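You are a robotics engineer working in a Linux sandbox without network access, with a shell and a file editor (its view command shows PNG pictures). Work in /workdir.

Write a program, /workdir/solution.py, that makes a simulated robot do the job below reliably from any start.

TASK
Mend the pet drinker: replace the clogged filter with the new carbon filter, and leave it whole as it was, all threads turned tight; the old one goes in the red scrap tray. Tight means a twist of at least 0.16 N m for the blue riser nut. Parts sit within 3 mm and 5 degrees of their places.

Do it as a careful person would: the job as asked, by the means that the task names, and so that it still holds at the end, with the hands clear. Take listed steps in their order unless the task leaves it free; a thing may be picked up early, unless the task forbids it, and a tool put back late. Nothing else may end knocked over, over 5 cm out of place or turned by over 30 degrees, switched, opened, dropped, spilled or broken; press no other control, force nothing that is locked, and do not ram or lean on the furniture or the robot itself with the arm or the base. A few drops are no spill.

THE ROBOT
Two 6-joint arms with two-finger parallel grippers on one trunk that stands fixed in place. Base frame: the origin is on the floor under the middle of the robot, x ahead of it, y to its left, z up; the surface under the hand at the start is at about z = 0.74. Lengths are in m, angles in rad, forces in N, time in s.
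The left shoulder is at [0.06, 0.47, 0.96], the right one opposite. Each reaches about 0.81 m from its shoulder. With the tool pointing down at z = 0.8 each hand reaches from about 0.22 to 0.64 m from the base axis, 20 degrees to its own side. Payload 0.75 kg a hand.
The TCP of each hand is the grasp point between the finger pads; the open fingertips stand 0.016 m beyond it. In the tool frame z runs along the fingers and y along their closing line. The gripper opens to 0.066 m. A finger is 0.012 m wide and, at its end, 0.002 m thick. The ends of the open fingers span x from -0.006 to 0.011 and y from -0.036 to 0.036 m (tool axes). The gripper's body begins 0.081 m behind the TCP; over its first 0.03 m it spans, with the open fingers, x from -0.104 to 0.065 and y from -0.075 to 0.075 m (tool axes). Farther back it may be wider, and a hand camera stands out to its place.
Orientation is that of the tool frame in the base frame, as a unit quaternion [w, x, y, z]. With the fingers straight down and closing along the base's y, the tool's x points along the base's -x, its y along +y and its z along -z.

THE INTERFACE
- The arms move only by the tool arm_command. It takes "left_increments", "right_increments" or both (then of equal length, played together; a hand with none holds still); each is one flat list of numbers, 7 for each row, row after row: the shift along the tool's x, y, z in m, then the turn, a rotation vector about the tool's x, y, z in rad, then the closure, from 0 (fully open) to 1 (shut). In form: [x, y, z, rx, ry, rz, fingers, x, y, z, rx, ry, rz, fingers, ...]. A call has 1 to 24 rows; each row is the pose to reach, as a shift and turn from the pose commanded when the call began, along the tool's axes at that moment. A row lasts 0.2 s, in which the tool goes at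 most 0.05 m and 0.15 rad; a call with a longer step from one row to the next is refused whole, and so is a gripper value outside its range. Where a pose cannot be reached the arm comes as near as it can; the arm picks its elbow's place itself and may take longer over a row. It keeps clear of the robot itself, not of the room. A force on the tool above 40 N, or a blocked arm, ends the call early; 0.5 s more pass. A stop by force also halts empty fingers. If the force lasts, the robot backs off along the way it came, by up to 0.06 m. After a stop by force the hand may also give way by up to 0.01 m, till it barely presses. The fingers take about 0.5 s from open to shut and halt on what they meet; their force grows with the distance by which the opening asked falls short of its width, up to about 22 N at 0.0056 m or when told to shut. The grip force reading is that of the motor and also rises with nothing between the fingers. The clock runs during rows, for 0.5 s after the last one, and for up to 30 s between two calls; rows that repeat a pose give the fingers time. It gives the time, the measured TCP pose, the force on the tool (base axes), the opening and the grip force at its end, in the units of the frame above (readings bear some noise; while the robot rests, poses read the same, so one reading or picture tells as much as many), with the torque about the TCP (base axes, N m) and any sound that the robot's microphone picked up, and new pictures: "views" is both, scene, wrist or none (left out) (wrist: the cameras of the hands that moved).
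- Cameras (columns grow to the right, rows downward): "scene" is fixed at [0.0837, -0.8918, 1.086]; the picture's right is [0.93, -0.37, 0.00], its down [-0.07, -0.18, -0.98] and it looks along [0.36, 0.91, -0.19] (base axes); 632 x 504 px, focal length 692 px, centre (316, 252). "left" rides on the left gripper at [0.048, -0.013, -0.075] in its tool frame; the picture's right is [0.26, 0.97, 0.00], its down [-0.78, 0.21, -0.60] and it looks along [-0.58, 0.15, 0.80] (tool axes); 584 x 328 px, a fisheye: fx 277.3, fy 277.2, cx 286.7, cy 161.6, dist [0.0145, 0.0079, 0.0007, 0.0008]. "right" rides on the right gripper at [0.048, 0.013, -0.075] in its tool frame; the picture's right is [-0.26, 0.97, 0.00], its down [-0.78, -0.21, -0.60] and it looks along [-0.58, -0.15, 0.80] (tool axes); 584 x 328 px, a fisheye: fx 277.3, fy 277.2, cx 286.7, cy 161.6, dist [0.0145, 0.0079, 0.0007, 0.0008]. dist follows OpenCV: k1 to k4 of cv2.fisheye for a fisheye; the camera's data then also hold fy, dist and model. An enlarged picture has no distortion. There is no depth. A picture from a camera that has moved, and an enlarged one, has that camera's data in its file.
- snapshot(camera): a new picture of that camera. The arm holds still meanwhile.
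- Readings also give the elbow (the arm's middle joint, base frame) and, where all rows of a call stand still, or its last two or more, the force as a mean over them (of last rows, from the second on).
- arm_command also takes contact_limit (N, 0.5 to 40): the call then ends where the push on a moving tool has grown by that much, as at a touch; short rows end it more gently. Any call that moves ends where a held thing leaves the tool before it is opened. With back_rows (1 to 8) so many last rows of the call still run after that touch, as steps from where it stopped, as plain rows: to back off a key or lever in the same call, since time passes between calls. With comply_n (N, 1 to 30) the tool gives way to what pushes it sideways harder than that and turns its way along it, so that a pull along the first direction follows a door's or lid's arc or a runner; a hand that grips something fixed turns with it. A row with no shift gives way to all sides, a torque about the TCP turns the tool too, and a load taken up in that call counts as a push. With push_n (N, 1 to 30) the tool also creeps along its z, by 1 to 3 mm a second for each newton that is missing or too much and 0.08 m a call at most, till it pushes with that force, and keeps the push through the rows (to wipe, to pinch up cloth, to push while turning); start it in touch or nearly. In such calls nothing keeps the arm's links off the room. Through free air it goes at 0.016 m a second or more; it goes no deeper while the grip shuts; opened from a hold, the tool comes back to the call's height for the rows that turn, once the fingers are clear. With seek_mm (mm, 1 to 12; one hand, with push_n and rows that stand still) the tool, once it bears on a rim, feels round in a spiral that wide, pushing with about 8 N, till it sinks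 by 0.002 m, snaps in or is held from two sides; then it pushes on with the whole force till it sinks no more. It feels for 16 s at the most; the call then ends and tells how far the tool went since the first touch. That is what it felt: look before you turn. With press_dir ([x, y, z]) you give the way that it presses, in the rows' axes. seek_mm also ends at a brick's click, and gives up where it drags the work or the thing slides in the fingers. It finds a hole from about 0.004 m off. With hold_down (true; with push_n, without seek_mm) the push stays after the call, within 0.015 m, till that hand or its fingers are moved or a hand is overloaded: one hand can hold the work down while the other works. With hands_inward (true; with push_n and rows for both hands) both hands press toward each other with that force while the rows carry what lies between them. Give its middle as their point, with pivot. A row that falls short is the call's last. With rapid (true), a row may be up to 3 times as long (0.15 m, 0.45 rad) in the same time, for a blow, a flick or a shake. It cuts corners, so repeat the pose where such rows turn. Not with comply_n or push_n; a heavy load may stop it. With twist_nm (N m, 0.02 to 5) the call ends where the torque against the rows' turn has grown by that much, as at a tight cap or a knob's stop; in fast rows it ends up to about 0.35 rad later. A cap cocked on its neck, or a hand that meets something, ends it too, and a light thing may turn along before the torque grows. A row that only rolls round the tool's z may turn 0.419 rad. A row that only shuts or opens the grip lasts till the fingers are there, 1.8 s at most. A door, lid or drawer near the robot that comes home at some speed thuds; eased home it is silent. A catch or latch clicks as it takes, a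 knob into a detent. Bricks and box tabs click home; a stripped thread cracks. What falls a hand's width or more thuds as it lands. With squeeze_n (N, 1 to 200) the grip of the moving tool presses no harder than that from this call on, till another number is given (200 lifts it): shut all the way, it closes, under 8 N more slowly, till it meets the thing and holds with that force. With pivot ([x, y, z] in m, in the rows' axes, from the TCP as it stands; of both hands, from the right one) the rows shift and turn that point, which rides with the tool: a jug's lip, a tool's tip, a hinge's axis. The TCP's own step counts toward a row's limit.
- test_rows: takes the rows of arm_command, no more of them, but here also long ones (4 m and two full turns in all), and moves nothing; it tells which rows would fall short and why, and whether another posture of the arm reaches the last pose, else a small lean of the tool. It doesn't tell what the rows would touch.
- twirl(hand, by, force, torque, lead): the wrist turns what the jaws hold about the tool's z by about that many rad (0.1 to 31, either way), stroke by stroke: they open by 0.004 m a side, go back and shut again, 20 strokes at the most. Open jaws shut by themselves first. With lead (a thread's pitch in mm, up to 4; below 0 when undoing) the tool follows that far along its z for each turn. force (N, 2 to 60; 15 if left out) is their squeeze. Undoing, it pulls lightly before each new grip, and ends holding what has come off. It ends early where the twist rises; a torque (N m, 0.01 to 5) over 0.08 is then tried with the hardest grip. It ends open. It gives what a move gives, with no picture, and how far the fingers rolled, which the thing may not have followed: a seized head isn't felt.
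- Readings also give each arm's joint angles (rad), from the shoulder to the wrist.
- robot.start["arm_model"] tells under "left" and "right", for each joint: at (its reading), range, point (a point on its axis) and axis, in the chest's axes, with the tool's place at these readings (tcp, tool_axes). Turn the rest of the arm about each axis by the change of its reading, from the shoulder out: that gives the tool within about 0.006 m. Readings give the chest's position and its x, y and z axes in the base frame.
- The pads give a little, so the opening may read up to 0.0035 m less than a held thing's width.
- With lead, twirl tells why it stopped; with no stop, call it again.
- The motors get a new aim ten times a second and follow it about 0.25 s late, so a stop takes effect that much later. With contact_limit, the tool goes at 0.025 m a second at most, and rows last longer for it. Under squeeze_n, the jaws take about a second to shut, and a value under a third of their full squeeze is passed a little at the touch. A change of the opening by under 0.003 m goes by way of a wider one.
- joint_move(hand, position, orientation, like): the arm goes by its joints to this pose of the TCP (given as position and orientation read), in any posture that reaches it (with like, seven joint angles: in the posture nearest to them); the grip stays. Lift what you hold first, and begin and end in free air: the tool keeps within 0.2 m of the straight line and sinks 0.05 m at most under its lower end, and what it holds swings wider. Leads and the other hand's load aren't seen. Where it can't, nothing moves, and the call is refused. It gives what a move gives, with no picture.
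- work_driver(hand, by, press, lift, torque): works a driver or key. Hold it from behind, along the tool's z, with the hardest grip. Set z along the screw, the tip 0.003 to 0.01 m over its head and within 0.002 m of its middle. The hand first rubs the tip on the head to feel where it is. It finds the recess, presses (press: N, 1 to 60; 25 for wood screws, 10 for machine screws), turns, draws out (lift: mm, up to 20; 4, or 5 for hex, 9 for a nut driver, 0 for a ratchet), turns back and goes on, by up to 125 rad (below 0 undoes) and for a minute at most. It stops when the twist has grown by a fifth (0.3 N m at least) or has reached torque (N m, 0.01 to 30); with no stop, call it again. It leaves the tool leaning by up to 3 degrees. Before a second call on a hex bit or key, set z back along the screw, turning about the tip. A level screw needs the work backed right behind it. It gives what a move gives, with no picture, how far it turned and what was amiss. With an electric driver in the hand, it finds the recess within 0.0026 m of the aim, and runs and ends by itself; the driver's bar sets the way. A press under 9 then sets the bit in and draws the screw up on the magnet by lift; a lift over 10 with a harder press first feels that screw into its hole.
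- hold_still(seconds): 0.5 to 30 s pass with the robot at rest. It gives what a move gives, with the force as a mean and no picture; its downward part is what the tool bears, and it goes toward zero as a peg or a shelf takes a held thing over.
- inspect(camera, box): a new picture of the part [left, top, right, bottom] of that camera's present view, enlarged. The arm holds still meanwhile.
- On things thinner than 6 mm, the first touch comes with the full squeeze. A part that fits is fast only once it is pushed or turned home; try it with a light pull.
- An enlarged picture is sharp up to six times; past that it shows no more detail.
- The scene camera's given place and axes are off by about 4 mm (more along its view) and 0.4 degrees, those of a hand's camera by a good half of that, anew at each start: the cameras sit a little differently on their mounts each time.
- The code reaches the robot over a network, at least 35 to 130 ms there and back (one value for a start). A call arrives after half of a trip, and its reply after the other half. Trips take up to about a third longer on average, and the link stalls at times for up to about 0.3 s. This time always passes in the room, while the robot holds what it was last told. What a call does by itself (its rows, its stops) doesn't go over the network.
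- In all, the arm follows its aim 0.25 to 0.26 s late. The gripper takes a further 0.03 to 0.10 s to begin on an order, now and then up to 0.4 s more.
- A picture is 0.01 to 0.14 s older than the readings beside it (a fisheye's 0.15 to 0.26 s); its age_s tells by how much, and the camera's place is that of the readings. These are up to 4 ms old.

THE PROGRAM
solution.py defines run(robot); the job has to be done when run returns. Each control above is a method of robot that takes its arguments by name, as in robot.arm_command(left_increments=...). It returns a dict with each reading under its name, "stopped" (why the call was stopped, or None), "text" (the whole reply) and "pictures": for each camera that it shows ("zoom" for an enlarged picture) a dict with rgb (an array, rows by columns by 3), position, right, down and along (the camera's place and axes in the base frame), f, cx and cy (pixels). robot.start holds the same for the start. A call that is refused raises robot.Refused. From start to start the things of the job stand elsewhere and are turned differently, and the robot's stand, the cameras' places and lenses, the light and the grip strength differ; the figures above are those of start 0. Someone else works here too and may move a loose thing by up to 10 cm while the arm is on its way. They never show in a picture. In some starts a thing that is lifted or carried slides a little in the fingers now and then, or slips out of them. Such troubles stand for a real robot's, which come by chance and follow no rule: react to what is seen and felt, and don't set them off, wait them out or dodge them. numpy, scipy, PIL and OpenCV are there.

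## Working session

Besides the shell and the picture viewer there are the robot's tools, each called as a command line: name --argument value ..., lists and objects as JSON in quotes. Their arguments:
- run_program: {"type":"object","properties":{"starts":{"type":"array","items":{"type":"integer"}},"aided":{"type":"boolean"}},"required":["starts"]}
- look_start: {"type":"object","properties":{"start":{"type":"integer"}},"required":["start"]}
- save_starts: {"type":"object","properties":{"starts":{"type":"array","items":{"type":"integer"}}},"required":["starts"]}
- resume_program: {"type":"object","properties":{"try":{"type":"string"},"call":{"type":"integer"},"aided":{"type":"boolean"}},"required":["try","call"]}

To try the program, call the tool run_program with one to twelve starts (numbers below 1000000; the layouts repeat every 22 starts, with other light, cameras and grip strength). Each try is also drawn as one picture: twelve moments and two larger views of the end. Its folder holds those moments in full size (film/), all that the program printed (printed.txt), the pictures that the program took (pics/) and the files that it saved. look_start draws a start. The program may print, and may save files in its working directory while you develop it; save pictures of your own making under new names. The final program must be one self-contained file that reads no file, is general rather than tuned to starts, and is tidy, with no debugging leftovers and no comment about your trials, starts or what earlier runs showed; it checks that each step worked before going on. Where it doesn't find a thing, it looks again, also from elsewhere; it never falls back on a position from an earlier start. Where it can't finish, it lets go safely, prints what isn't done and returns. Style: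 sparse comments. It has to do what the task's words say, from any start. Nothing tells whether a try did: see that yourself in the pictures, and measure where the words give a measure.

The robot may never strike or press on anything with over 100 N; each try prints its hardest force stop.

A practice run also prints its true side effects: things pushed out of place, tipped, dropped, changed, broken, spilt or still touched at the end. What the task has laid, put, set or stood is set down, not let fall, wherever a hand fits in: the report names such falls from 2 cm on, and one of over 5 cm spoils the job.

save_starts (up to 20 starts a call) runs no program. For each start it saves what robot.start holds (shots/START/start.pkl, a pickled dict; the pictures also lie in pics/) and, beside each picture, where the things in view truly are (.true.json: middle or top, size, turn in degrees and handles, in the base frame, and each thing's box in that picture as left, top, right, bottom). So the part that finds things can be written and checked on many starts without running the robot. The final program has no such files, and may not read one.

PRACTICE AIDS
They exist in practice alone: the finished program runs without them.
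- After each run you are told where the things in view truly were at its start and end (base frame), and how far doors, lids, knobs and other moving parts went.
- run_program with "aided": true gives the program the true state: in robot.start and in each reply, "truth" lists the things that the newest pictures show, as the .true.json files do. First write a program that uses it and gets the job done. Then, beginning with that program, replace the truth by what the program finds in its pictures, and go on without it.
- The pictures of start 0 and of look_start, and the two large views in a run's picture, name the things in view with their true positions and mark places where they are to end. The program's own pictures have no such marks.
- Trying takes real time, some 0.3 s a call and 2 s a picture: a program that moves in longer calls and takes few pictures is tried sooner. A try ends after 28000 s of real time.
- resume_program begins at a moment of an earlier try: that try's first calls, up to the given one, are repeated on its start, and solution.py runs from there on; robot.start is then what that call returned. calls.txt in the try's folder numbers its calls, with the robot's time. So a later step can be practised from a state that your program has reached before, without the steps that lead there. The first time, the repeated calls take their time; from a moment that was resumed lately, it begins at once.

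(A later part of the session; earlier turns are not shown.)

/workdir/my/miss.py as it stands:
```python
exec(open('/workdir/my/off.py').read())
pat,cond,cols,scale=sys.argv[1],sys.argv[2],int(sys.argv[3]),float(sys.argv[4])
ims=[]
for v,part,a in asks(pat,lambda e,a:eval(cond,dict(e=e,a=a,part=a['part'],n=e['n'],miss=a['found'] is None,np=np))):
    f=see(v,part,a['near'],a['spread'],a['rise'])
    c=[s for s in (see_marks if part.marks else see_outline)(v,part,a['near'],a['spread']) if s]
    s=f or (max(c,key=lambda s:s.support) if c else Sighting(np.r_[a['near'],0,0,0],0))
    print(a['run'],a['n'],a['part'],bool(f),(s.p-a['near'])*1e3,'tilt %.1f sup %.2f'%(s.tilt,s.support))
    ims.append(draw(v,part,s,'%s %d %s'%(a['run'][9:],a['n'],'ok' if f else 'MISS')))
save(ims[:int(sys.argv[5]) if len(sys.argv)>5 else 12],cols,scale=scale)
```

run_program --starts '[221,224,225,226,227,228,230,231,232,233,234,238]' --aided false

```text
start 221: the program ran to its end; ended at 748 s after 399 calls; force stops 0; side effects: none; picture: runs/022_start221/film.png
truly, at the start (base frame, m): carbon filter middle [0.445, 0.008, 0.76], turned -139.0 degrees; steel hair sieve middle [0.43, 0.152, 0.832], turned -90.0 degrees; white drinking dish middle [0.43, 0.152, 0.851], turned -90.0 degrees; green leaf spout middle [0.43, 0.152, 0.88], turned -90.0 degrees; orange spout cap middle [0.43, 0.152, 0.896], turned -90.0 degrees; clogged filter middle [0.43, 0.152, 0.818], turned -90.0 degrees; drinker scrap top [0.475, -0.158, 0.753], turned -90.0 degrees; red scrap tray middle [0.475, -0.158, 0.764], turned -90.0 degrees; pet drinker tank middle [0.43, 0.152, 0.822], turned -90.0 degrees; grey drinker board middle [0.4, 0.152, 0.744], turned -90.0 degrees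; pet drinker leaflet middle [0.69, 0.152, 0.873], turned -90.0 degrees
truly, at the end (base frame, m): carbon filter middle [0.431, 0.153, 0.818], turned -152.0 degrees; white drinking dish middle [0.432, 0.153, 0.851], turned -90.0 degrees; green leaf spout middle [0.431, 0.153, 0.88], turned -92.0 degrees; orange spout cap middle [0.431, 0.153, 0.896], turned -90.0 degrees; clogged filter middle [0.474, -0.157, 0.764], turned -122.0 degrees; drinker scrap top [0.475, -0.158, 0.753], turned -90.0 degrees; pet drinker tank middle [0.431, 0.153, 0.822], turned -91.0 degrees; red scrap tray middle [0.475, -0.158, 0.764], turned -90.0 degrees; grey drinker board middle [0.4, 0.152, 0.744], turned -90.0 degrees; pet drinker leaflet middle [0.69, 0.152, 0.873], turned -90.0 degrees
The drinker is mended.

start 224: the program ran to its end; ended at 540 s after 308 calls; force stops 0; side effects: none; picture: runs/022_start224/film.png
truly, at the start (base frame, m): carbon filter middle [0.254, -0.113, 0.76], turned 135.0 degrees; steel hair sieve middle [0.43, 0.052, 0.832], turned -90.0 degrees; white drinking dish middle [0.43, 0.052, 0.851], turned -90.0 degrees; green leaf spout middle [0.43, 0.052, 0.88], turned -90.0 degrees; blue riser nut middle [0.43, 0.052, 0.866], turned -90.0 degrees; orange spout cap middle [0.43, 0.052, 0.896], turned -90.0 degrees; clogged filter middle [0.43, 0.052, 0.818], turned -90.0 degrees; drinker scrap top [0.475, -0.258, 0.753], turned -90.0 degrees; pet drinker tank middle [0.43, 0.052, 0.822], turned -90.0 degrees; grey drinker board middle [0.4, 0.052, 0.744], turned -90.0 degrees; red scrap tray middle [0.475, -0.258, 0.764], turned -90.0 degrees; pet drinker leaflet middle [0.69, 0.052, 0.873], turned -90.0 degrees
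truly, at the end (base frame, m): carbon filter middle [0.427, 0.053, 0.818], turned 143.0 degrees; steel hair sieve middle [0.318, 0.223, 0.76], turned 161.0 degrees; white drinking dish middle [0.472, 0.262, 0.757], turned -93.0 degrees; green leaf spout middle [0.385, 0.394, 0.756], turned -92.0 degrees; blue riser nut middle [0.471, 0.395, 0.755], turned 28.0 degrees; orange spout cap middle [0.318, 0.383, 0.757], turned -91.0 degrees; clogged filter middle [0.474, -0.26, 0.764], turned -135.0 degrees; drinker scrap top [0.475, -0.258, 0.753], turned -90.0 degrees; red scrap tray middle [0.475, -0.258, 0.764], turned -90.0 degrees; pet drinker tank middle [0.428, 0.053, 0.822], turned -92.0 degrees
the tray is not where it was: trying again
the sieve slipped out of the fingers: trying again
Not finished, as the sieve is nowhere to be seen. Not done: fit the sieve, fit the dish, fit the nut, fit the leaf, fit the cap, scrap the clogged filter.

start 225: the program ran to its end; ended at 766 s after 414 calls; force stops 0; side effects: none; picture: runs/022_start225/film.png
truly, at the start (base frame, m): carbon filter middle [0.32, -0.105, 0.76], turned -101.0 degrees; white drinking dish middle [0.48, 0.152, 0.851], turned -90.0 degrees; green leaf spout middle [0.48, 0.152, 0.88], turned -90.0 degrees; orange spout cap middle [0.48, 0.152, 0.896], turned -90.0 degrees; clogged filter middle [0.48, 0.152, 0.818], turned -90.0 degrees; drinker scrap top [0.525, -0.158, 0.753], turned -90.0 degrees; pet drinker tank middle [0.48, 0.152, 0.822], turned -90.0 degrees; grey drinker board middle [0.45, 0.152, 0.744], turned -90.0 degrees; red scrap tray middle [0.525, -0.158, 0.764], turned -90.0 degrees
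truly, at the end (base frame, m): carbon filter middle [0.481, 0.152, 0.818], turned -98.0 degrees; white drinking dish middle [0.481, 0.152, 0.851], turned -92.0 degrees; green leaf spout middle [0.481, 0.152, 0.88], turned -91.0 degrees; orange spout cap middle [0.48, 0.152, 0.896], turned -110.0 degrees; clogged filter middle [0.524, -0.155, 0.764], turned -119.0 degrees; drinker scrap top [0.525, -0.158, 0.753], turned -90.0 degrees; pet drinker tank middle [0.48, 0.152, 0.822], turned -90.0 degrees; grey drinker board middle [0.45, 0.152, 0.744], turned -90.0 degrees; red scrap tray middle [0.525, -0.158, 0.764], turned -90.0 degrees
the dish slipped out of the fingers: trying again
The drinker is mended.

start 226: the program ran to its end; ended at 763 s after 401 calls; force stops 0; side effects: none; picture: runs/022_start226/film.png
truly, at the start (base frame, m): carbon filter middle [0.275, -0.083, 0.76], turned -14.0 degrees; white drinking dish middle [0.43, 0.152, 0.851], turned -90.0 degrees; green leaf spout middle [0.43, 0.152, 0.88], turned -90.0 degrees; orange spout cap middle [0.43, 0.152, 0.896], turned -90.0 degrees; clogged filter middle [0.43, 0.152, 0.818], turned -90.0 degrees; drinker scrap top [0.475, -0.158, 0.753], turned -90.0 degrees; pet drinker tank middle [0.43, 0.152, 0.822], turned -90.0 degrees; red scrap tray middle [0.475, -0.158, 0.764], turned -90.0 degrees; grey drinker board middle [0.4, 0.152, 0.744], turned -90.0 degrees; pet drinker leaflet middle [0.69, 0.152, 0.873], turned -90.0 degrees
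truly, at the end (base frame, m): carbon filter middle [0.429, 0.152, 0.818], turned -27.0 degrees; white drinking dish middle [0.429, 0.152, 0.851], turned -89.0 degrees; green leaf spout middle [0.428, 0.152, 0.88], turned -89.0 degrees; orange spout cap middle [0.428, 0.152, 0.896], turned -90.0 degrees; clogged filter middle [0.475, -0.156, 0.764], turned -88.0 degrees; drinker scrap top [0.475, -0.158, 0.753], turned -90.0 degrees; pet drinker tank middle [0.428, 0.152, 0.822], turned -89.0 degrees; red scrap tray middle [0.475, -0.158, 0.764], turned -90.0 degrees; grey drinker board middle [0.4, 0.152, 0.744], turned -90.0 degrees; pet drinker leaflet middle [0.69, 0.152, 0.873], turned -90.0 degrees
The drinker is mended.

start 227: the program ran to its end; ended at 801 s after 439 calls; force stops 0; side effects: none; picture: runs/022_start227/film.png
truly, at the start (base frame, m): carbon filter middle [0.317, -0.092, 0.76], turned 91.0 degrees; white drinking dish middle [0.43, 0.052, 0.851], turned -90.0 degrees; green leaf spout middle [0.43, 0.052, 0.88], turned -90.0 degrees; orange spout cap middle [0.43, 0.052, 0.896], turned -90.0 degrees; drinker scrap top [0.475, -0.258, 0.753], turned -90.0 degrees; pet drinker tank middle [0.43, 0.052, 0.822], turned -90.0 degrees; grey drinker board middle [0.4, 0.052, 0.744], turned -90.0 degrees; red scrap tray middle [0.475, -0.258, 0.764], turned -90.0 degrees; pet drinker leaflet middle [0.69, 0.052, 0.873], turned -90.0 degrees
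truly, at the end (base frame, m): carbon filter middle [0.43, 0.061, 0.818], turned 95.0 degrees; white drinking dish middle [0.431, 0.06, 0.851], turned -88.0 degrees; green leaf spout middle [0.43, 0.061, 0.88], turned -88.0 degrees; orange spout cap middle [0.43, 0.06, 0.896], turned -90.0 degrees; clogged filter middle [0.476, -0.254, 0.764], turned -105.0 degrees; drinker scrap top [0.475, -0.258, 0.753], turned -90.0 degrees; red scrap tray middle [0.475, -0.258, 0.764], turned -90.0 degrees; pet drinker tank middle [0.43, 0.06, 0.822], turned -89.0 degrees
the new filter has to be reached in another way: trying again
the new filter has to be reached in another way: trying again
The drinker is mended.

start 228: the program ran to its end; ended at 772 s after 391 calls; force stops 0; side effects: none; picture: runs/022_start228/film.png
truly, at the start (base frame, m): carbon filter middle [0.388, -0.009, 0.76], turned 175.0 degrees; steel hair sieve middle [0.48, 0.152, 0.832], turned -90.0 degrees; white drinking dish middle [0.48, 0.152, 0.851], turned -90.0 degrees; green leaf spout middle [0.48, 0.152, 0.88], turned -90.0 degrees; blue riser nut middle [0.48, 0.152, 0.866], turned -90.0 degrees; orange spout cap middle [0.48, 0.152, 0.896], turned -90.0 degrees; clogged filter middle [0.48, 0.152, 0.818], turned -90.0 degrees; drinker scrap top [0.525, -0.158, 0.753], turned -90.0 degrees; red scrap tray middle [0.525, -0.158, 0.764], turned -90.0 degrees; pet drinker tank middle [0.48, 0.152, 0.822], turned -90.0 degrees; grey drinker board middle [0.45, 0.152, 0.744], turned -90.0 degrees; pink wafer rail middle [0.37, -0.118, 0.565], turned -90.0 degrees; pink wafer rail middle [0.425, -0.118, 0.565], turned -90.0 degrees
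truly, at the end (base frame, m): carbon filter middle [0.48, 0.151, 0.818], turned -159.0 degrees; steel hair sieve middle [0.48, 0.151, 0.832], turned -90.0 degrees; white drinking dish middle [0.48, 0.151, 0.851], turned -90.0 degrees; green leaf spout middle [0.48, 0.151, 0.88], turned -89.0 degrees; blue riser nut middle [0.479, 0.151, 0.866], turned 30.0 degrees; orange spout cap middle [0.479, 0.151, 0.896], turned -91.0 degrees; clogged filter middle [0.525, -0.155, 0.764], turned -119.0 degrees; drinker scrap top [0.525, -0.158, 0.753], turned -90.0 degrees; pet drinker tank middle [0.479, 0.151, 0.822], turned -89.0 degrees; grey drinker board middle [0.45, 0.152, 0.744], turned -90.0 degrees; red scrap tray middle [0.525, -0.158, 0.764], turned -90.0 degrees
The drinker is mended.

start 230: the program ran to its end; ended at 747 s after 419 calls; force stops 0; side effects: none; picture: runs/022_start230/film.png
truly, at the start (base frame, m): carbon filter middle [0.342, -0.12, 0.76], turned 16.0 degrees; white drinking dish middle [0.48, 0.102, 0.851], turned -90.0 degrees; green leaf spout middle [0.48, 0.102, 0.88], turned -90.0 degrees; orange spout cap middle [0.48, 0.102, 0.896], turned -90.0 degrees; clogged filter middle [0.48, 0.102, 0.818], turned -90.0 degrees; drinker scrap top [0.525, -0.208, 0.753], turned -90.0 degrees; red scrap tray middle [0.525, -0.208, 0.764], turned -90.0 degrees; pet drinker tank middle [0.48, 0.102, 0.822], turned -90.0 degrees; grey drinker board middle [0.45, 0.102, 0.744], turned -90.0 degrees
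truly, at the end (base frame, m): carbon filter middle [0.475, 0.106, 0.818], turned 24.0 degrees; white drinking dish middle [0.475, 0.107, 0.851], turned -94.0 degrees; green leaf spout middle [0.475, 0.107, 0.88], turned -95.0 degrees; orange spout cap middle [0.475, 0.107, 0.896], turned -90.0 degrees; clogged filter middle [0.525, -0.207, 0.764], turned -90.0 degrees; drinker scrap top [0.525, -0.208, 0.753], turned -90.0 degrees; red scrap tray middle [0.525, -0.208, 0.764], turned -90.0 degrees; pet drinker tank middle [0.475, 0.107, 0.822], turned -94.0 degrees; grey drinker board middle [0.45, 0.102, 0.744], turned -90.0 degrees
The drinker is mended.

start 231: the program ran to its end; ended at 780 s after 408 calls; force stops 0; side effects: none; picture: runs/022_start231/film.png
truly, at the start (base frame, m): carbon filter middle [0.27, -0.082, 0.76], turned -171.0 degrees; white drinking dish middle [0.43, 0.102, 0.851], turned -90.0 degrees; green leaf spout middle [0.43, 0.102, 0.88], turned -90.0 degrees; orange spout cap middle [0.43, 0.102, 0.896], turned -90.0 degrees; clogged filter middle [0.43, 0.102, 0.818], turned -90.0 degrees; drinker scrap top [0.475, -0.208, 0.753], turned -90.0 degrees; pet drinker tank middle [0.43, 0.102, 0.822], turned -90.0 degrees; red scrap tray middle [0.475, -0.208, 0.764], turned -90.0 degrees; grey drinker board middle [0.4, 0.102, 0.744], turned -90.0 degrees; pet drinker leaflet middle [0.69, 0.102, 0.873], turned -90.0 degrees
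truly, at the end (base frame, m): carbon filter middle [0.429, 0.102, 0.818], turned -145.0 degrees; white drinking dish middle [0.429, 0.103, 0.851], turned -91.0 degrees; green leaf spout middle [0.428, 0.103, 0.88], turned -87.0 degrees; orange spout cap middle [0.429, 0.103, 0.896], turned -91.0 degrees; clogged filter middle [0.475, -0.204, 0.764], turned -89.0 degrees; drinker scrap top [0.475, -0.208, 0.753], turned -90.0 degrees; red scrap tray middle [0.475, -0.208, 0.764], turned -90.0 degrees; pet drinker tank middle [0.429, 0.103, 0.822], turned -90.0 degrees; grey drinker board middle [0.4, 0.102, 0.744], turned -90.0 degrees
the nut slipped out of the fingers: trying again
The drinker is mended.

start 232: the program ran to its end; ended at 819 s after 441 calls; force stops 0; side effects: none; picture: runs/022_start232/film.png
truly, at the start (base frame, m): carbon filter middle [0.301, -0.15, 0.76], turned 33.0 degrees; white drinking dish middle [0.43, 0.052, 0.851], turned -90.0 degrees; green leaf spout middle [0.43, 0.052, 0.88], turned -90.0 degrees; blue riser nut middle [0.43, 0.052, 0.866], turned -90.0 degrees; orange spout cap middle [0.43, 0.052, 0.896], turned -90.0 degrees; clogged filter middle [0.43, 0.052, 0.818], turned -90.0 degrees; drinker scrap top [0.475, -0.258, 0.753], turned -90.0 degrees; pet drinker tank middle [0.43, 0.052, 0.822], turned -90.0 degrees; red scrap tray middle [0.475, -0.258, 0.764], turned -90.0 degrees; grey drinker board middle [0.4, 0.052, 0.744], turned -90.0 degrees; pet drinker leaflet middle [0.69, 0.052, 0.873], turned -90.0 degrees
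truly, at the end (base frame, m): carbon filter middle [0.43, 0.052, 0.818], turned 25.0 degrees; white drinking dish middle [0.43, 0.051, 0.851], turned -91.0 degrees; green leaf spout middle [0.43, 0.051, 0.88], turned -90.0 degrees; orange spout cap middle [0.43, 0.052, 0.896], turned -108.0 degrees; clogged filter middle [0.475, -0.258, 0.764], turned -90.0 degrees; drinker scrap top [0.475, -0.258, 0.753], turned -90.0 degrees; red scrap tray middle [0.475, -0.258, 0.764], turned -90.0 degrees; pet drinker tank middle [0.43, 0.052, 0.822], turned -90.0 degrees
the sieve slipped out of the fingers: trying again
The drinker is mended.

start 233: the program ran to its end; ended at 961 s after 503 calls; force stops 0; side effects: none; picture: runs/022_start233/film.png
truly, at the start (base frame, m): carbon filter middle [0.384, 0.005, 0.76], turned -95.0 degrees; white drinking dish middle [0.53, 0.152, 0.851], turned -90.0 degrees; green leaf spout middle [0.53, 0.152, 0.88], turned -90.0 degrees; orange spout cap middle [0.53, 0.152, 0.896], turned -90.0 degrees; drinker scrap top [0.575, -0.158, 0.753], turned -90.0 degrees; red scrap tray middle [0.575, -0.158, 0.764], turned -90.0 degrees; pet drinker tank middle [0.53, 0.152, 0.822], turned -90.0 degrees; grey drinker board middle [0.5, 0.152, 0.744], turned -90.0 degrees
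truly, at the end (base frame, m): carbon filter middle [0.53, 0.155, 0.818], turned -100.0 degrees; white drinking dish middle [0.53, 0.155, 0.851], turned -93.0 degrees; green leaf spout middle [0.53, 0.155, 0.88], turned -94.0 degrees; orange spout cap middle [0.529, 0.155, 0.896], turned -89.0 degrees; clogged filter middle [0.577, -0.155, 0.764], turned -118.0 degrees; drinker scrap top [0.575, -0.158, 0.753], turned -90.0 degrees; pet drinker tank middle [0.529, 0.155, 0.822], turned -94.0 degrees; grey drinker board middle [0.5, 0.152, 0.744], turned -90.0 degrees; red scrap tray middle [0.575, -0.158, 0.764], turned -90.0 degrees
the nut slipped out of the fingers: trying again
the cap sticks on the riser: trying again
The drinker is mended.

start 234: the program ran to its end; ended at 747 s after 392 calls; force stops 0; side effects: none; picture: runs/022_start234/film.png
truly, at the start (base frame, m): carbon filter middle [0.365, -0.045, 0.76], turned -118.0 degrees; white drinking dish middle [0.48, 0.202, 0.851], turned -90.0 degrees; green leaf spout middle [0.48, 0.202, 0.88], turned -90.0 degrees; orange spout cap middle [0.48, 0.202, 0.896], turned -90.0 degrees; drinker scrap top [0.525, -0.108, 0.753], turned -90.0 degrees; pet drinker tank middle [0.48, 0.202, 0.822], turned -90.0 degrees; grey drinker board middle [0.45, 0.202, 0.744], turned -90.0 degrees; red scrap tray middle [0.525, -0.108, 0.764], turned -90.0 degrees; pet drinker leaflet middle [0.74, 0.202, 0.873], turned -90.0 degrees
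truly, at the end (base frame, m): carbon filter middle [0.479, 0.202, 0.818], turned -93.0 degrees; white drinking dish middle [0.48, 0.201, 0.851], turned -93.0 degrees; green leaf spout middle [0.48, 0.201, 0.88], turned -93.0 degrees; orange spout cap middle [0.479, 0.201, 0.896], turned -92.0 degrees; clogged filter middle [0.527, -0.105, 0.764], turned -117.0 degrees; drinker scrap top [0.525, -0.108, 0.753], turned -90.0 degrees; pet drinker tank middle [0.479, 0.201, 0.822], turned -91.0 degrees; grey drinker board middle [0.45, 0.202, 0.744], turned -90.0 degrees; red scrap tray middle [0.525, -0.108, 0.764], turned -90.0 degrees; pet drinker leaflet middle [0.74, 0.202, 0.873], turned -90.0 degrees
The drinker is mended.

start 238: the program ran to its end; ended at 767 s after 413 calls; force stops 0; side effects: none; picture: runs/022_start238/film.png
truly, at the start (base frame, m): carbon filter middle [0.442, 0.003, 0.76], turned -23.0 degrees; steel hair sieve middle [0.43, 0.152, 0.832], turned -90.0 degrees; white drinking dish middle [0.43, 0.152, 0.851], turned -90.0 degrees; green leaf spout middle [0.43, 0.152, 0.88], turned -90.0 degrees; blue riser nut middle [0.43, 0.152, 0.866], turned -90.0 degrees; orange spout cap middle [0.43, 0.152, 0.896], turned -90.0 degrees; drinker scrap top [0.475, -0.158, 0.753], turned -90.0 degrees; pet drinker tank middle [0.43, 0.152, 0.822], turned -90.0 degrees; grey drinker board middle [0.4, 0.152, 0.744], turned -90.0 degrees; red scrap tray middle [0.475, -0.158, 0.764], turned -90.0 degrees
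truly, at the end (base frame, m): carbon filter middle [0.431, 0.152, 0.818], turned -25.0 degrees; steel hair sieve middle [0.431, 0.151, 0.832], turned -89.0 degrees; white drinking dish middle [0.431, 0.152, 0.851], turned -89.0 degrees; green leaf spout middle [0.43, 0.152, 0.88], turned -92.0 degrees; blue riser nut middle [0.43, 0.151, 0.866], turned 14.0 degrees; orange spout cap middle [0.43, 0.151, 0.896], turned -89.0 degrees; clogged filter middle [0.476, -0.157, 0.764], turned -89.0 degrees; drinker scrap top [0.475, -0.158, 0.753], turned -90.0 degrees; pet drinker tank middle [0.43, 0.151, 0.822], turned -90.0 degrees; red scrap tray middle [0.475, -0.158, 0.764], turned -90.0 degrees; grey drinker board middle [0.4, 0.152, 0.744], turned -90.0 degrees; pet drinker leaflet middle [0.69, 0.152, 0.873], turned -90.0 degrees
The drinker is mended.
```

```bash
cd /workdir; grep -n -B14 -A60 'slipped' runs/022_start224/trace.txt | sed -n '1,60p' | cut -c1-190; grep -B12 'tray is not' runs/022_start224/trace.txt | cut -c1-190 | head -20; python3 my/miss.py '022_start224' "part=='sieve' and miss and a['spread']>.1" 4 0.45 8
```

```text
364-259  458 fit sieve
365-259  458   over left sieve 0.0
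366-260  463       . l 15 [303.1 244.4 823.6] j7 0.67 op 66.0 F [2.8, -2.0, -1.3] Tz 0.03
367-261  463     see sieve [302.2 247.6 749. ] (array([-0.3, -0.6,  0.9]), array([-0.8, -0.3]), 'yaw 28.4 sup 1.00') None 0.4s
368-261  463   grip left sieve [0.302, 0.247, 0.75] 
369-262  465       . l 5 [301.5 247.2 789.1] j7 0.66 op 45.2 F [-1.2, -0.2, 0.9] Tz 0.01
370-263  466       . l 3 [301.6 248.7 781.6] j7 0.67 op 45.2 F [0.1, 0.1, 0.7] Tz -0.04
371-264  467       . l 2 [301.5 246.5 781.6] j7 0.65 op 45.2 F [-0.4, 0.3, 1.2] Tz 0.0
372-265  469       . l 1 [302.4 247.1 780.7] j7 0.65 op 24.8 F [1.4, 0.5, 3.5] Tz -0.06
373-266  471       . l 4 [303.6 246.8 800.7] j7 0.66 op 24.8 F [-0.4, 1.1, -3.3] Tz 0.0
374-267  471     see sieve [303.1 246.8 769.9] (array([-0. ,  0.2, -0.5]), array([-1.2, -0.5]), 'yaw 28.1 sup 1.00') None 0.2s
375-267  471   slip_on sieve 
376-268  475    !! stopped in row 15 (left hand): the held thing left the tool; the commanded pose is now the measured one 
377-268  475       . l 16 [425.7  58.5 926.2] j7 0.83 op 0.1 F [4.6, -5.5, 0.5] Tz 0.01
378:268  475   TROUBLE in slip_on the sieve slipped out of the fingers
379:268  475 TROUBLE in fit the sieve slipped out of the fingers
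380-268  475 free_hand
381-269  476       . l 1 [425.   59.5 926.5] j7 0.83 op 29.9 F [5.0, -7.0, 0.3] Tz 0.04
382-270  477       . l 2 [423.5  61.5 940.7] j7 0.84 op 29.9 F [-0.6, 0.0, -1.4] Tz -0.01
383-270  477   locate sieve
384-271  479       . l 6 [428.5  54.8 942.6] j7 0.83 op 65.7 F [-4.2, 4.9, -2.5] Tz 0.04
385-272  479     see tank [426.8  53.  749. ] (array([0.1, 0.1, 0.5]), array([-0., -0.]), 'yaw -4.8 sup 0.93') None 0.2s
386-272  479     see sieve [426.9  53.1 826. ] None None 0.0s
387-272  479   search sieve [0.425, 0.059, 0.895] 
388-273  481       . l 7 [381.1  62.1 950.5] j7 0.89 op 65.7 F [4.3, -4.4, 0.2] Tz -0.09
389-274  481     see sieve [424.5  59.3 749. ] None None 0.2s
390-274  481     see sieve [426.9  53.1 841. ] None None 0.1s
391-275  484       . l 6 [368.1  51.5 953.4] j7 0.92 op 65.7 F [-1.9, 3.7, -1.3] Tz -0.06
392-276  484     see sieve [409.   51.4 749. ] None None 0.1s
393-276  484     see sieve [426.9  53.1 841. ] None None 0.1s
394-277  486       . l 9 [433.9 108.8 952. ] j7 0.75 op 65.7 F [-3.7, 3.9, -1.1] Tz 0.04
395-278  486     see sieve [529.   51.4 749. ] None None 0.2s
396-278  486     see sieve [426.9  53.1 841. ] None None 0.0s
397-279  490       . l 13 [243.   51.6 948.2] j7 1.14 op 65.7 F [2.1, -3.5, -0.8] Tz -0.07
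398-280  490     see sieve [279.   51.4 749. ] None None 0.1s
399-280  490     see sieve [426.9  53.1 841. ] None None 0.1s
400-281  494       . l 13 [367.4 231.7 952.2] j7 0.62 op 65.7 F [2.0, -1.9, -0.2] Tz 0.01
401-282  494     see sieve [409.  231.4 749. ] None None 0.1s
402-282  494     see sieve [426.9  53.1 841. ] None None 0.0s
403-283  497       . l 10 [488.6 230.8 948.7] j7 0.48 op 65.7 F [-5.0, 2.7, -0.1] Tz 0.05
404-284  497     see sieve [529.  231.4 749. ] None None 0.2s
405-284  497     see sieve [426.9  53.1 841. ] None None 0.0s
406-285  500       . l 14 [241.1 232.2 954. ] j7 0.89 op 65.7 F [2.8, -1.7, 1.0] Tz -0.03
407-286  500     see sieve [279.  231.4 749. ] None None 0.1s
408-286  500     see sieve [426.9  53.1 841. ] None None 0.0s
409-287  504       . l 13 [367.4 410.4 948.6] j7 0.14 op 65.7 F [-2.4, 0.0, -0.1] Tz 0.03
410-288  504     see sieve [409.  411.4 749. ] None None 0.1s
411-288  504     see sieve [426.9  53.1 841. ] None None 0.0s
412-289  507       . l 10 [487.8 409.9 948.7] j7 0.11 op 65.7 F [-4.0, 0.6, -0.3] Tz 0.06
413-290  507     see sieve [529.  411.4 749. ] None None 0.1s
414-290  507     see sieve [426.9  53.1 841. ] None None 0.0s
415-291  511       . l 14 [241.2 412.  953.2] j7 0.27 op 65.7 F [2.2, 1.2, -0.8] Tz -0.04
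416-292  511     see sieve [279.  411.4 749. ] None None 0.1s
417-292  511     see sieve [426.9  53.1 841. ] None None 0.0s
418-293  514       . l 12 [419.  448.1 967.4] j7 0.03 op 65.7 F [-2.7, -0.4, -0.6] Tz 0.01
419-294  518       . r 17 [ 368.4 -130.3  943.7] j7 0.87 op 66.0 F [-2.7, -3.3, -0.5] Tz 0.05
420-295  518     see sieve [ 409.  -128.6  749. ] None None 0.1s
421-295  518     see sieve [426.9  53.1 841. ] None None 0.0s
422-296  521       . r 9 [ 468.  -147.8  948.1] j7 0.69 op 66.0 F [-4.7, -3.3, -1.6] Tz -0.04
423-297  521     see sieve [ 529.  -128.6  749. ] None None 0.2s
174  328       . r 4 [278.2 117.4 781.6] j7 0.02 op 45.1 F [0.1, 0.8, 1.2] Tz 0.04
175  329       . r 3 [277.9 117.5 775.9] j7 0.02 op 45.1 F [-2.1, -8.1, 0.4] Tz -0.03
176  330       . r 2 [278.9 120.1 778.8] j7 0.02 op 45.1 F [-1.8, -3.7, -1.3] Tz -0.01
177  331       . r 2 [279.  120.7 779.1] j7 0.02 op 45.1 F [3.1, 6.9, -1.7] Tz -0.06
178  332       . r 2 [276.7 119.2 776.9] j7 0.02 op 45.1 F [0.4, 1.7, 1.2] Tz -0.03
179  333       . r 2 [276.  117.8 773.8] j7 0.02 op 45.1 F [-1.2, -6.0, 0.8] Tz -0.05
180  335       . r 1 [276.  117.8 773.9] j7 0.02 op 24.2 F [-0.7, -3.8, 1.8] Tz 0.0
181  336       . r 4 [274.9 115.1 784.9] j7 0.02 op 24.2 F [-1.0, -0.5, -2.2] Tz -0.06
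182  336     see clogged filter [276.5 117.4 759.9] (array([-0.8,  0.1,  0.6]), array([0.6, 1. ]), 'yaw 19.1 sup 1.00') None 0.3s
182  336   lay_in_tray 0.175
183  342       . r 24 [ 469.1 -257.4  819.6] j7 -0.07 op 24.2 F [3.2, 1.6, -1.6] Tz 0.01
184  342     see tray [ 475.6 -258.2  749. ] (array([-14.5,   0.7,   4.8]), array([-0., -0.]), 'yaw 44.1 sup 0.67') None 0.8s
184  342   TROUBLE in lay_in_tray the tray is not where it was
184  342 TROUBLE in scrap the tray is not where it was
022_start224 274 sieve False [0. 0. 0.] tilt 0.0 sup 0.00
022_start224 276 sieve False [0. 0. 0.] tilt 0.0 sup 0.00
022_start224 278 sieve False [0. 0. 0.] tilt 0.0 sup 0.00
022_start224 280 sieve False [0. 0. 0.] tilt 0.0 sup 0.00
022_start224 282 sieve False [0. 0. 0.] tilt 0.0 sup 0.00
022_start224 284 sieve False [0. 0. 0.] tilt 0.0 sup 0.00
022_start224 286 sieve False [0. 0. 0.] tilt 0.0 sup 0.00
022_start224 288 sieve False [0. 0. 0.] tilt 0.0 sup 0.00
022_start224 290 sieve False [0. 0. 0.] tilt 0.0 sup 0.00
022_start224 292 sieve False [0. 0. 0.] tilt 0.0 sup 0.00
022_start224 295 sieve False [0. 0. 0.] tilt 0.0 sup 0.00
022_start224 297 sieve False [0. 0. 0.] tilt 0.0 sup 0.00
022_start224 299 sieve False [0. 0. 0.] tilt 0.0 sup 0.00
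022_start224 301 sieve False [0. 0. 0.] tilt 0.0 sup 0.00
022_start224 303 sieve False [0. 0. 0.] tilt 0.0 sup 0.00
022_start224 305 sieve False [0. 0. 0.] tilt 0.0 sup 0.00
```

View /workdir/my/a.png

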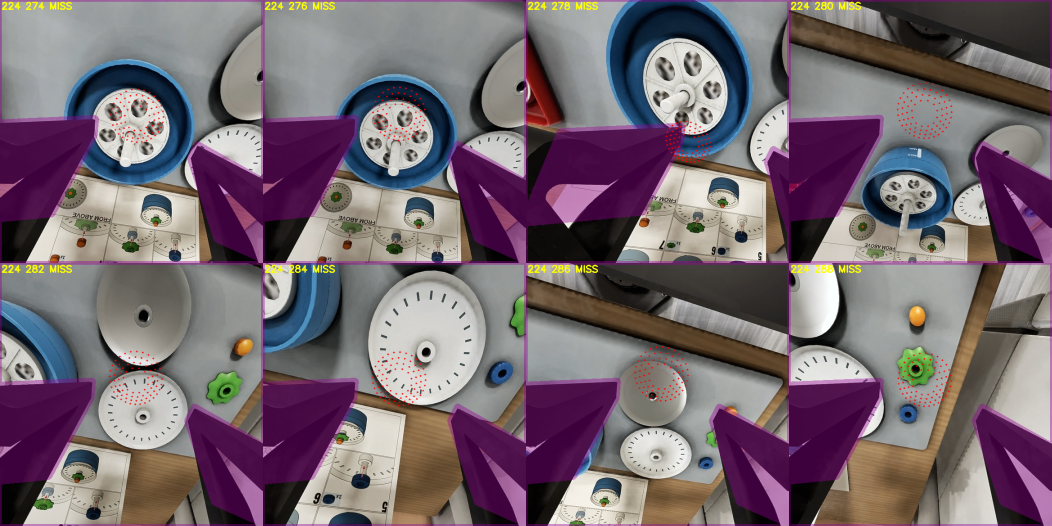

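```bash
cd /workdir && for r in 015_start18 018_start5 021_start119 021_start129 022_start225 022_start231 022_start232 022_start233; do echo == $r; grep -B6 -A24 'TROUBLE in [a-z_]* the [a-z ]* slipped' runs/$r/trace.txt | grep -v 'TROUBLE in \(fit\|remove\|park\)' | awk '/TROUBLE/{t=1} {if(!t) print; else if (/TROUBLE/ || (/see (dish|nut|sieve|cap|leaf)/ && !/\] None/ && c++<2)) print} /^--/{t=0;c=0}' | cut -c1-170; done
```

```text
== 015_start18
120  220       . l 6 [429.6 150.4 872.9] j7 0.76 op 47.0 F [-0.3, 0.1, 1.2] Tz 0.0
121  221       . l 3 [428.8 151.  866.6] j7 0.76 op 47.0 F [0.1, 0.7, 2.0] Tz -0.01
122  222       . l 2 [430.  151.5 866.6] j7 0.76 op 47.0 F [-1.2, -0.6, 1.2] Tz 0.02
123  223       . l 1 [429.7 150.4 866.2] j7 0.76 op 26.9 F [0.3, -0.9, 7.3] Tz 0.04
124  224       . l 4 [429.5 150.1 870.1] j7 0.76 op 26.9 F [0.6, -0.2, -2.8] Tz 0.05
125  227       . l 8 [425.9 154.3 909.5] j7 0.75 op 11.7 F [0.9, -0.7, -13.8] Tz 0.04
125  227 free_hand
126  228       . l 1 [430.4 150.5 930.2] j7 0.75 op 29.4 F [-0.2, -0.1, -2.2] Tz 0.02
127  229       . l 2 [430. 151. 933.] j7 0.75 op 29.4 F [0.5, 0.3, -2.0] Tz 0.02
127  229   locate dish
127  229   over_tank
128  230       . l 6 [430.7 150.9 934.3] j7 0.75 op 65.7 F [-2.7, 3.4, -0.5] Tz -0.05
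129  230     see tank [429.8 150.6 749. ] None ([0.42, 0.161, 0.822], -89.0, 0) 0.1s
129  230   search tank [0.43, 0.151]
130  233       . l 7 [388.6 149.8 949.4] j7 0.82 op 65.7 F [3.7, -4.1, 0.3] Tz -0.02
131  233     see tank [429.8 150.6 749. ] None ([0.42, 0.161, 0.822], -89.0, 0) 0.1s
132  235       . l 6 [371.2 149.8 949.4] j7 0.85 op 65.7 F [1.5, -3.1, 0.0] Tz -0.04
133  235     see tank [412.1 148.5 749. ] None ([0.42, 0.161, 0.822], -89.0, 0) 0.1s
134  237       . l 9 [477.7 159.5 948.9] j7 0.67 op 65.7 F [-3.6, 3.4, -0.7] Tz 0.02
135  237     see tank [532.1 148.5 749. ] None ([0.42, 0.161, 0.822], -89.0, 0) 0.1s
136  241       . l 14 [242.8 150.3 949.9] j7 1.11 op 65.7 F [2.0, -3.7, -0.2] Tz -0.05
137  241     see tank [282.1 148.5 749. ] None ([0.42, 0.161, 0.822], -89.0, 0) 0.2s
138  245       . l 13 [372.4 325.6 948.4] j7 0.48 op 65.7 F [-2.1, 0.5, -0.1] Tz 0.05
139  245     see tank [412.1 328.5 749. ] None ([0.42, 0.161, 0.822], -89.0, 0) 0.2s
140  248       . l 10 [301.7 418.7 969.4] j7 0.26 op 65.7 F [2.4, -0.9, 0.5] Tz 0.07
141  252       . r 19 [359.4 -48.3 947.4] j7 0.96 op 66.1 F [-2.8, -5.2, -1.3] Tz 0.05
142  252     see tank [412.1 -31.5 749. ] None ([0.42, 0.161, 0.822], -89.0, 0) 0.2s
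143  257       . r 19 [ 298.9 -418.3  975.3] j7 0.19 op 66.1 F [2.3, 0.9, 0.9] Tz -0.04
144  260       . l 13 [491.3 329.9 944.6] j7 0.35 op 65.7 F [-3.6, 1.6, -1.1] Tz -0.02
145  260     see tank [532.1 328.5 749. ] None ([0.42, 0.161, 0.822], -89.0, 0) 0.2s
== 018_start5
 25   48       . l 4 [481.5 154.5 913.6] j7 0.66 op 20.6 F [-0.1, -0.7, -1.8] Tz 0.02
 25   48   draw_off
 26   49       . l 4 [481.6 154.8 926.9] j7 0.66 op 20.6 F [0.3, 0.9, -1.0] Tz 0.03
 26   49   park left
 26   49   set_down left [0.374, 0.486, 0.749] 
 27   54       . l 19 [375.9 484.6 808.4] j7 -0.05 op 0.0 F [1.3, -0.1, 1.5] Tz 0.03
 27   54   TROUBLE in set_down the cap slipped out of the fingers
 31   59     see cap [375.3 484.4 749. ] (array([-1. , -2.9, -0.9]), array([-0.,  0.]), 'yaw 85.3 sup 1.00') ([0.376, 0.484, 0.757], -94.0, 0) 0.3s
 33   64     see dish [481.5 154.4 843. ] (array([ 0.5, -0.3,  0.1]), array([0.1, 0. ]), 'yaw 13.2 sup 1.00') ([0.48, 0.152, 0.851], -90.0, 0) 0.1s
138  250       . l 2 [479.2 157.2 851.7] j7 0.65 op 44.9 F [-0.1, -0.1, 1.2] Tz 0.03
139  252       . l 1 [478.1 156.5 850.9] j7 0.65 op 24.9 F [1.8, -1.0, 7.1] Tz 0.04
140  253       . l 4 [478.1 156.5 855. ] j7 0.65 op 24.9 F [1.5, -1.2, -2.4] Tz -0.05
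140  253   draw_off
141  255    !! stopped in row 6 (left hand): the force on the tool changed by as much as was asked; the commanded pose now lies on the row's line, as far along as the too
141  255       . l 18 [473.8 157.3 868. ] j7 0.65 op 11.6 F [-1.3, 2.7, 1.2] Tz -0.04
141  255   TROUBLE in draw_off the sieve slipped out of the fingers
145  260     see sieve [477.2 158.2 826. ] (array([-0.5,  0.4, -4.3]), array([-0.3, -0.3]), 'yaw 16.8 sup 0.98') ([0.475, 0.156, 0.832], -101.0, 0) 0.1s
146  260     see sieve [477.  158.5 826. ] (array([-0.4,  0.1, -4.4]), array([-0.3, -0.3]), 'yaw 16.8 sup 1.00') ([0.475, 0.156, 0.832], -101.0, 0) 0.1s
247  431   grip left sieve [0.355, 0.351, 0.75] 
248  433       . l 5 [355.  350.7 785.9] j7 0.42 op 44.4 F [0.8, -0.7, 1.9] Tz -0.01
249  434       . l 3 [352.6 350.6 778.9] j7 0.42 op 44.4 F [0.1, 0.4, 1.0] Tz 0.01
250  435       . l 2 [353.9 350.5 778.9] j7 0.42 op 44.4 F [1.1, 0.7, 0.3] Tz 0.0
251  436       . l 1 [353.8 350.5 778.9] j7 0.42 op 24.2 F [0.2, 0.3, 1.9] Tz -0.02
252  437       . l 4 [354.4 350.  798.4] j7 0.42 op 0.0 F [-0.5, 0.1, -2.5] Tz 0.02
252  437 free_hand
253  438       . l 1 [356.1 350.  799.7] j7 0.42 op 30.0 F [-0.7, 0.8, -1.5] Tz 0.0
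254  440       . l 6 [356.  350.1 860.2] j7 0.42 op 30.0 F [-0.5, -0.5, -2.0] Tz -0.02
254  440   locate sieve
254  440   search sieve [0.355, 0.35, 0.769] 
255  443       . l 9 [314.1 348.7 951. ] j7 0.46 op 66.0 F [1.0, 0.1, -2.1] Tz -0.06
256  443     see sieve [355.2 350.4 749. ] (array([ 0.1, -2.1,  0.4]), array([-0., -0.]), 'yaw 15.7 sup 0.99') ([0.355, 0.348, 0.76], -102.0, 0) 0.4s
256  443 fit sieve
256  443   over_tank
257  447       . l 14 [476.5 161.4 933.1] j7 0.65 op 66.0 F [-4.7, 4.3, -1.1] Tz -0.06
258  447     see tank [477.  158.6 749. ] (array([-0.3,  0. ,  0.4]), array([-0.,  0.]), 'yaw -5.1 sup 0.99') ([0.475, 0.156, 0.822], -87.0, 0) 0.3s
258  447   over left sieve 0.0
259  450       . l 14 [358.4 346.3 818.2] j7 0.41 op 66.0 F [3.6, -2.5, -0.5] Tz 0.02
260  450     see sieve [355.3 348.2 749. ] (array([-0.2,  0.6,  0.6]), array([0.1, 0.2]), 'yaw 15.4 sup 1.00') ([0.355, 0.348, 0.76], -102.0, 0) 0.2s
260  450   grip left sieve [0.355, 0.349, 0.75] 
261  452       . l 5 [355.5 347.3 787.8] j7 0.43 op 45.2 F [-0.1, -0.7, 1.7] Tz -0.03
262  454       . l 3 [354.1 348.2 780.9] j7 0.42 op 45.2 F [-0.5, -0.3, 1.3] Tz 0.01
263  455       . l 2 [354.1 348.6 780.8] j7 0.42 op 45.2 F [0.8, -0.4, 1.7] Tz 0.01
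264  456       . l 2 [354.1 348.7 780.4] j7 0.42 op 45.2 F [-0.1, 0.0, 1.1] Tz -0.04
265  457       . l 1 [354.9 348.5 780.3] j7 0.43 op 24.2 F [0.7, -1.3, 2.8] Tz -0.01
266  458       . l 4 [353.5 349.7 799.4] j7 0.42 op 24.2 F [-0.2, 0.1, -2.1] Tz 0.0
267  458     see sieve [353.6 350.  768.7] (array([ 0.1, -0.4,  0.3]), array([0.4, 0.2]), 'yaw 15.4 sup 1.00') ([0.353, 0.348, 0.779], -102.0, 0) 0.1s
267  458   slip_on sieve 
268  462       . l 16 [476.7 157.9 925.6] j7 0.93 op 24.2 F [0.6, -0.3, 1.6] Tz 0.01
== 021_start119
120  219       . l 14 [530.1 200.  930.4] j7 0.54 op 27.2 F [-0.2, 0.1, -2.7] Tz 0.02
120  219   park left
120  219   set_down left [0.573, 0.413, 0.749] 
121  223       . l 15 [574.7 410.7 816.2] j7 0.14 op 27.2 F [0.2, -0.5, 0.2] Tz 0.03
122  223     see dish [574.  410.9 792.1] (array([-0.2, -0.2,  1.9]), array([0.6, 0.3]), 'yaw 11.1 sup 0.92') ([0.574, 0.412, 0.802], -90.0, 1) 0.1s
123  225       . l 5 [572.8 412.2 782. ] j7 0.14 op 0.0 F [0.2, 0.4, 5.1] Tz 0.01
123  225   TROUBLE in set_down the dish slipped out of the fingers
127  230     see dish [572.  412.3 749. ] (array([-0.8,  4.5, -0.2]), array([ 0.7, -0.5]), 'yaw 10.5 sup 1.00') ([0.573, 0.418, 0.757], -91.0, 0) 0.2s
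129  234     see sieve [530.5 201.  826. ] (array([-0.5, -0.1, -4.3]), array([-0.4, -0.2]), 'yaw 26.0 sup 1.00') ([0.529, 0.202, 0.832], -91.0, 0) 0.2s
== 021_start129
282  516   grip left dish [0.579, 0.365, 0.75] 
283  517       . l 5 [577.6 363.3 782.4] j7 0.22 op 46.7 F [1.1, 0.1, 1.7] Tz 0.02
284  519       . l 3 [578.6 363.4 775.4] j7 0.22 op 46.7 F [-4.7, 1.1, 0.6] Tz 0.01
285  520       . l 2 [578.3 364.2 773.3] j7 0.22 op 46.7 F [0.6, -1.4, 0.6] Tz -0.02
286  521       . l 1 [578.3 364.3 773.2] j7 0.22 op 27.0 F [-0.3, -0.1, 3.6] Tz -0.1
287  523       . l 4 [577.9 365.  790. ] j7 0.22 op 0.0 F [1.0, -0.3, -1.4] Tz 0.04
287  523 free_hand
288  524       . l 1 [578.1 364.7 790.5] j7 0.21 op 30.1 F [0.6, 0.4, -2.2] Tz 0.01
289  525       . l 6 [576.8 364.6 846.6] j7 0.21 op 30.1 F [-0.8, 0.1, -1.3] Tz 0.0
289  525   locate dish
289  525   search dish [0.578, 0.365, 0.766] 
290  528       . l 9 [537.1 365.4 951. ] j7 0.23 op 66.0 F [4.4, -0.2, 0.8] Tz -0.08
291  528     see dish [578.3 365.4 749. ] (array([-1.7, -2.3, -0.4]), array([0.5, 0.6]), 'yaw 12.3 sup 1.00') ([0.577, 0.364, 0.757], -92.0, 0) 0.1s
291  528 fit dish
291  528   over_tank
292  532       . l 13 [533.4 153.9 935.5] j7 0.59 op 66.0 F [1.2, -1.8, 1.0] Tz -0.07
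294  533     see tank [532.  156.2 749. ] (array([ 0.3, -0.6,  0.8]), array([-0., -0.]), 'yaw -5.0 sup 0.99') ([0.529, 0.154, 0.822], -92.0, 0) 0.2s
294  533   over left dish 0.0
295  537       . l 15 [575.  367.9 812.6] j7 0.23 op 66.0 F [-0.5, -0.2, 0.8] Tz 0.04
296  537     see dish [576.6 363.1 749. ] (array([0.6, 1.4, 0.4]), array([0.6, 0.6]), 'yaw 12.1 sup 0.95') ([0.577, 0.364, 0.757], -92.0, 0) 0.1s
296  537   grip left dish [0.577, 0.365, 0.749] 
297  539       . l 5 [576.3 362.  782. ] j7 0.23 op 47.1 F [0.1, -0.3, 1.9] Tz 0.01
298  540       . l 3 [577.3 363.4 775.2] j7 0.23 op 47.1 F [1.0, -0.5, 0.3] Tz -0.03
299  541       . l 2 [577.2 363.6 773.6] j7 0.23 op 47.1 F [0.9, -0.9, 0.7] Tz -0.02
300  543       . l 1 [577.2 363.9 773.4] j7 0.23 op 26.9 F [0.3, -1.2, 1.8] Tz -0.03
301  544       . l 4 [575.  364.2 788.2] j7 0.23 op 26.9 F [1.2, 0.4, -2.4] Tz -0.03
302  544     see dish [574.8 364.9 764.2] (array([ 0.5, -0.8, -0.2]), array([0.9, 0.6]), 'yaw 12.1 sup 0.92') ([0.575, 0.363, 0.772], -92.0, 0) 0.2s
302  544   slip_on dish 
303  548       . l 16 [530.8 153.4 932. ] j7 0.60 op 26.9 F [-6.3, 3.7, -2.2] Tz -0.05
305  550     see dish [531.6 153.5 907.9] (array([-0., -0.,  0.]), array([0.3, 0. ]), 'yaw 12.1 sup 1.00') ([0.529, 0.151, 0.916], -92.0, 0) 0.1s
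== 022_start225
250  448       . l 1 [525.2 365.2 773.4] j7 0.25 op 27.2 F [0.4, -1.0, 4.5] Tz -0.09
251  449       . l 4 [522.5 366.4 789.1] j7 0.24 op 27.2 F [-0.3, -1.0, -2.8] Tz 0.03
252  449     see dish [522.8 366.5 765. ] (array([ 0.1, -0. , -0.1]), array([1.1, 0.1]), 'yaw 12.9 sup 0.92') None 0.1s
252  449   slip_on dish 
253  452    !! stopped in row 9 (left hand): the held thing left the tool; the commanded pose is now the measured one 
253  452       . l 16 [511.3 298.9 911.7] j7 0.38 op 0.0 F [0.5, 0.0, 1.9] Tz 0.06
253  452   TROUBLE in slip_on the dish slipped out of the fingers
259  461     see dish [512.1 299.  749. ] (array([12.8, 67.5, -0.5]), array([0.1, 0.1]), 'yaw 12.4 sup 1.00') None 0.2s
263  468     see dish [524.9 366.5 749. ] (array([-3.4,  1.1,  0.1]), array([0.5, 0.4]), 'yaw 12.2 sup 0.94') None 0.2s
== 022_start231
263  493       . l 1 [473.4 446.1 770.8] j7 0.01 op 32.8 F [-0.8, -0.4, 4.8] Tz -0.03
264  495       . l 4 [474.2 447.  790. ] j7 0.01 op 32.8 F [2.4, 0.0, -2.4] Tz -0.03
265  495     see nut [473.7 446.3 768.9] (array([-0.5,  1. , -1.3]), array([ 0., -0.]), 'yaw -43.8 sup 0.93') None 0.3s
265  495   slip_on nut 
266  498    !! stopped in row 15 (left hand): the held thing left the tool; the commanded pose is now the measured one 
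266  498       . l 19 [440.7 198.3 893.3] j7 0.61 op 0.0 F [5.0, -2.6, -0.4] Tz 0.05
266  498   TROUBLE in slip_on the nut slipped out of the fingers
270  503     see dish [427.7 102.4 843. ] (array([0.2, 0.3, 0.3]), array([-0.2,  0. ]), 'yaw 14.3 sup 1.00') None 0.2s
272  506     see nut [439.4 199.1 749. ] (array([12.2, 84.7,  3.5]), array([ 0., -0.]), 'yaw 1.1 sup 0.89') None 0.4s
== 022_start232
139  257       . l 2 [431.9  51.3 847.4] j7 0.89 op 45.0 F [0.2, -1.5, 0.5] Tz -0.03
140  258       . l 1 [431.8  51.4 846.9] j7 0.89 op 24.9 F [-2.9, 3.7, 1.8] Tz -0.01
141  260       . l 4 [431.5  52.  851.6] j7 0.89 op 24.9 F [-0.5, -0.7, -2.2] Tz -0.05
141  260   draw_off
142  264    !! stopped in row 18 (left hand): the held thing left the tool; the commanded pose is now the measured one 
142  264       . l 18 [432.6  51.7 925.9] j7 0.87 op 0.1 F [3.3, -3.4, 1.2] Tz 0.02
142  264   TROUBLE in draw_off the sieve slipped out of the fingers
146  268     see sieve [432.5  51.6 826. ] (array([-0.1, -0.7, -4.4]), array([-0.2, -0.3]), 'yaw 27.5 sup 0.95') None 0.2s
147  268     see sieve [432.5  51.7 826. ] (array([-0.1, -0.7, -4.5]), array([-0.2, -0.3]), 'yaw 27.5 sup 1.00') None 0.1s
== 022_start233
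316  577       . l 1 [570.4 497.  770.7] j7 -0.02 op 31.9 F [0.1, -0.6, 2.9] Tz -0.04
317  578       . l 4 [569.3 496.7 789.1] j7 -0.02 op 31.9 F [0.3, 0.7, -2.1] Tz 0.01
318  578     see nut [568.9 496.9 768.9] (array([ 1.6, -0.6, -0.8]), array([ 0., -0.]), 'yaw -9.6 sup 1.00') None 0.2s
318  578   slip_on nut 
319  582    !! stopped in row 13 (left hand): the held thing left the tool; the commanded pose is now the measured one 
319  582       . l 20 [548.4 302.9 881.3] j7 0.37 op 0.0 F [4.2, -0.9, -0.1] Tz 0.04
319  582   TROUBLE in slip_on the nut slipped out of the fingers
323  588     see dish [529.6 153.9 843. ] (array([0.2, 0. , 0.2]), array([0. , 0.2]), 'yaw 0.4 sup 1.00') None 0.2s
325  591     see nut [549.7 302.8 749. ] (array([ 2.5, 87.7,  2.8]), array([ 0., -0.]), 'yaw -0.7 sup 0.95') None 0.3s
```

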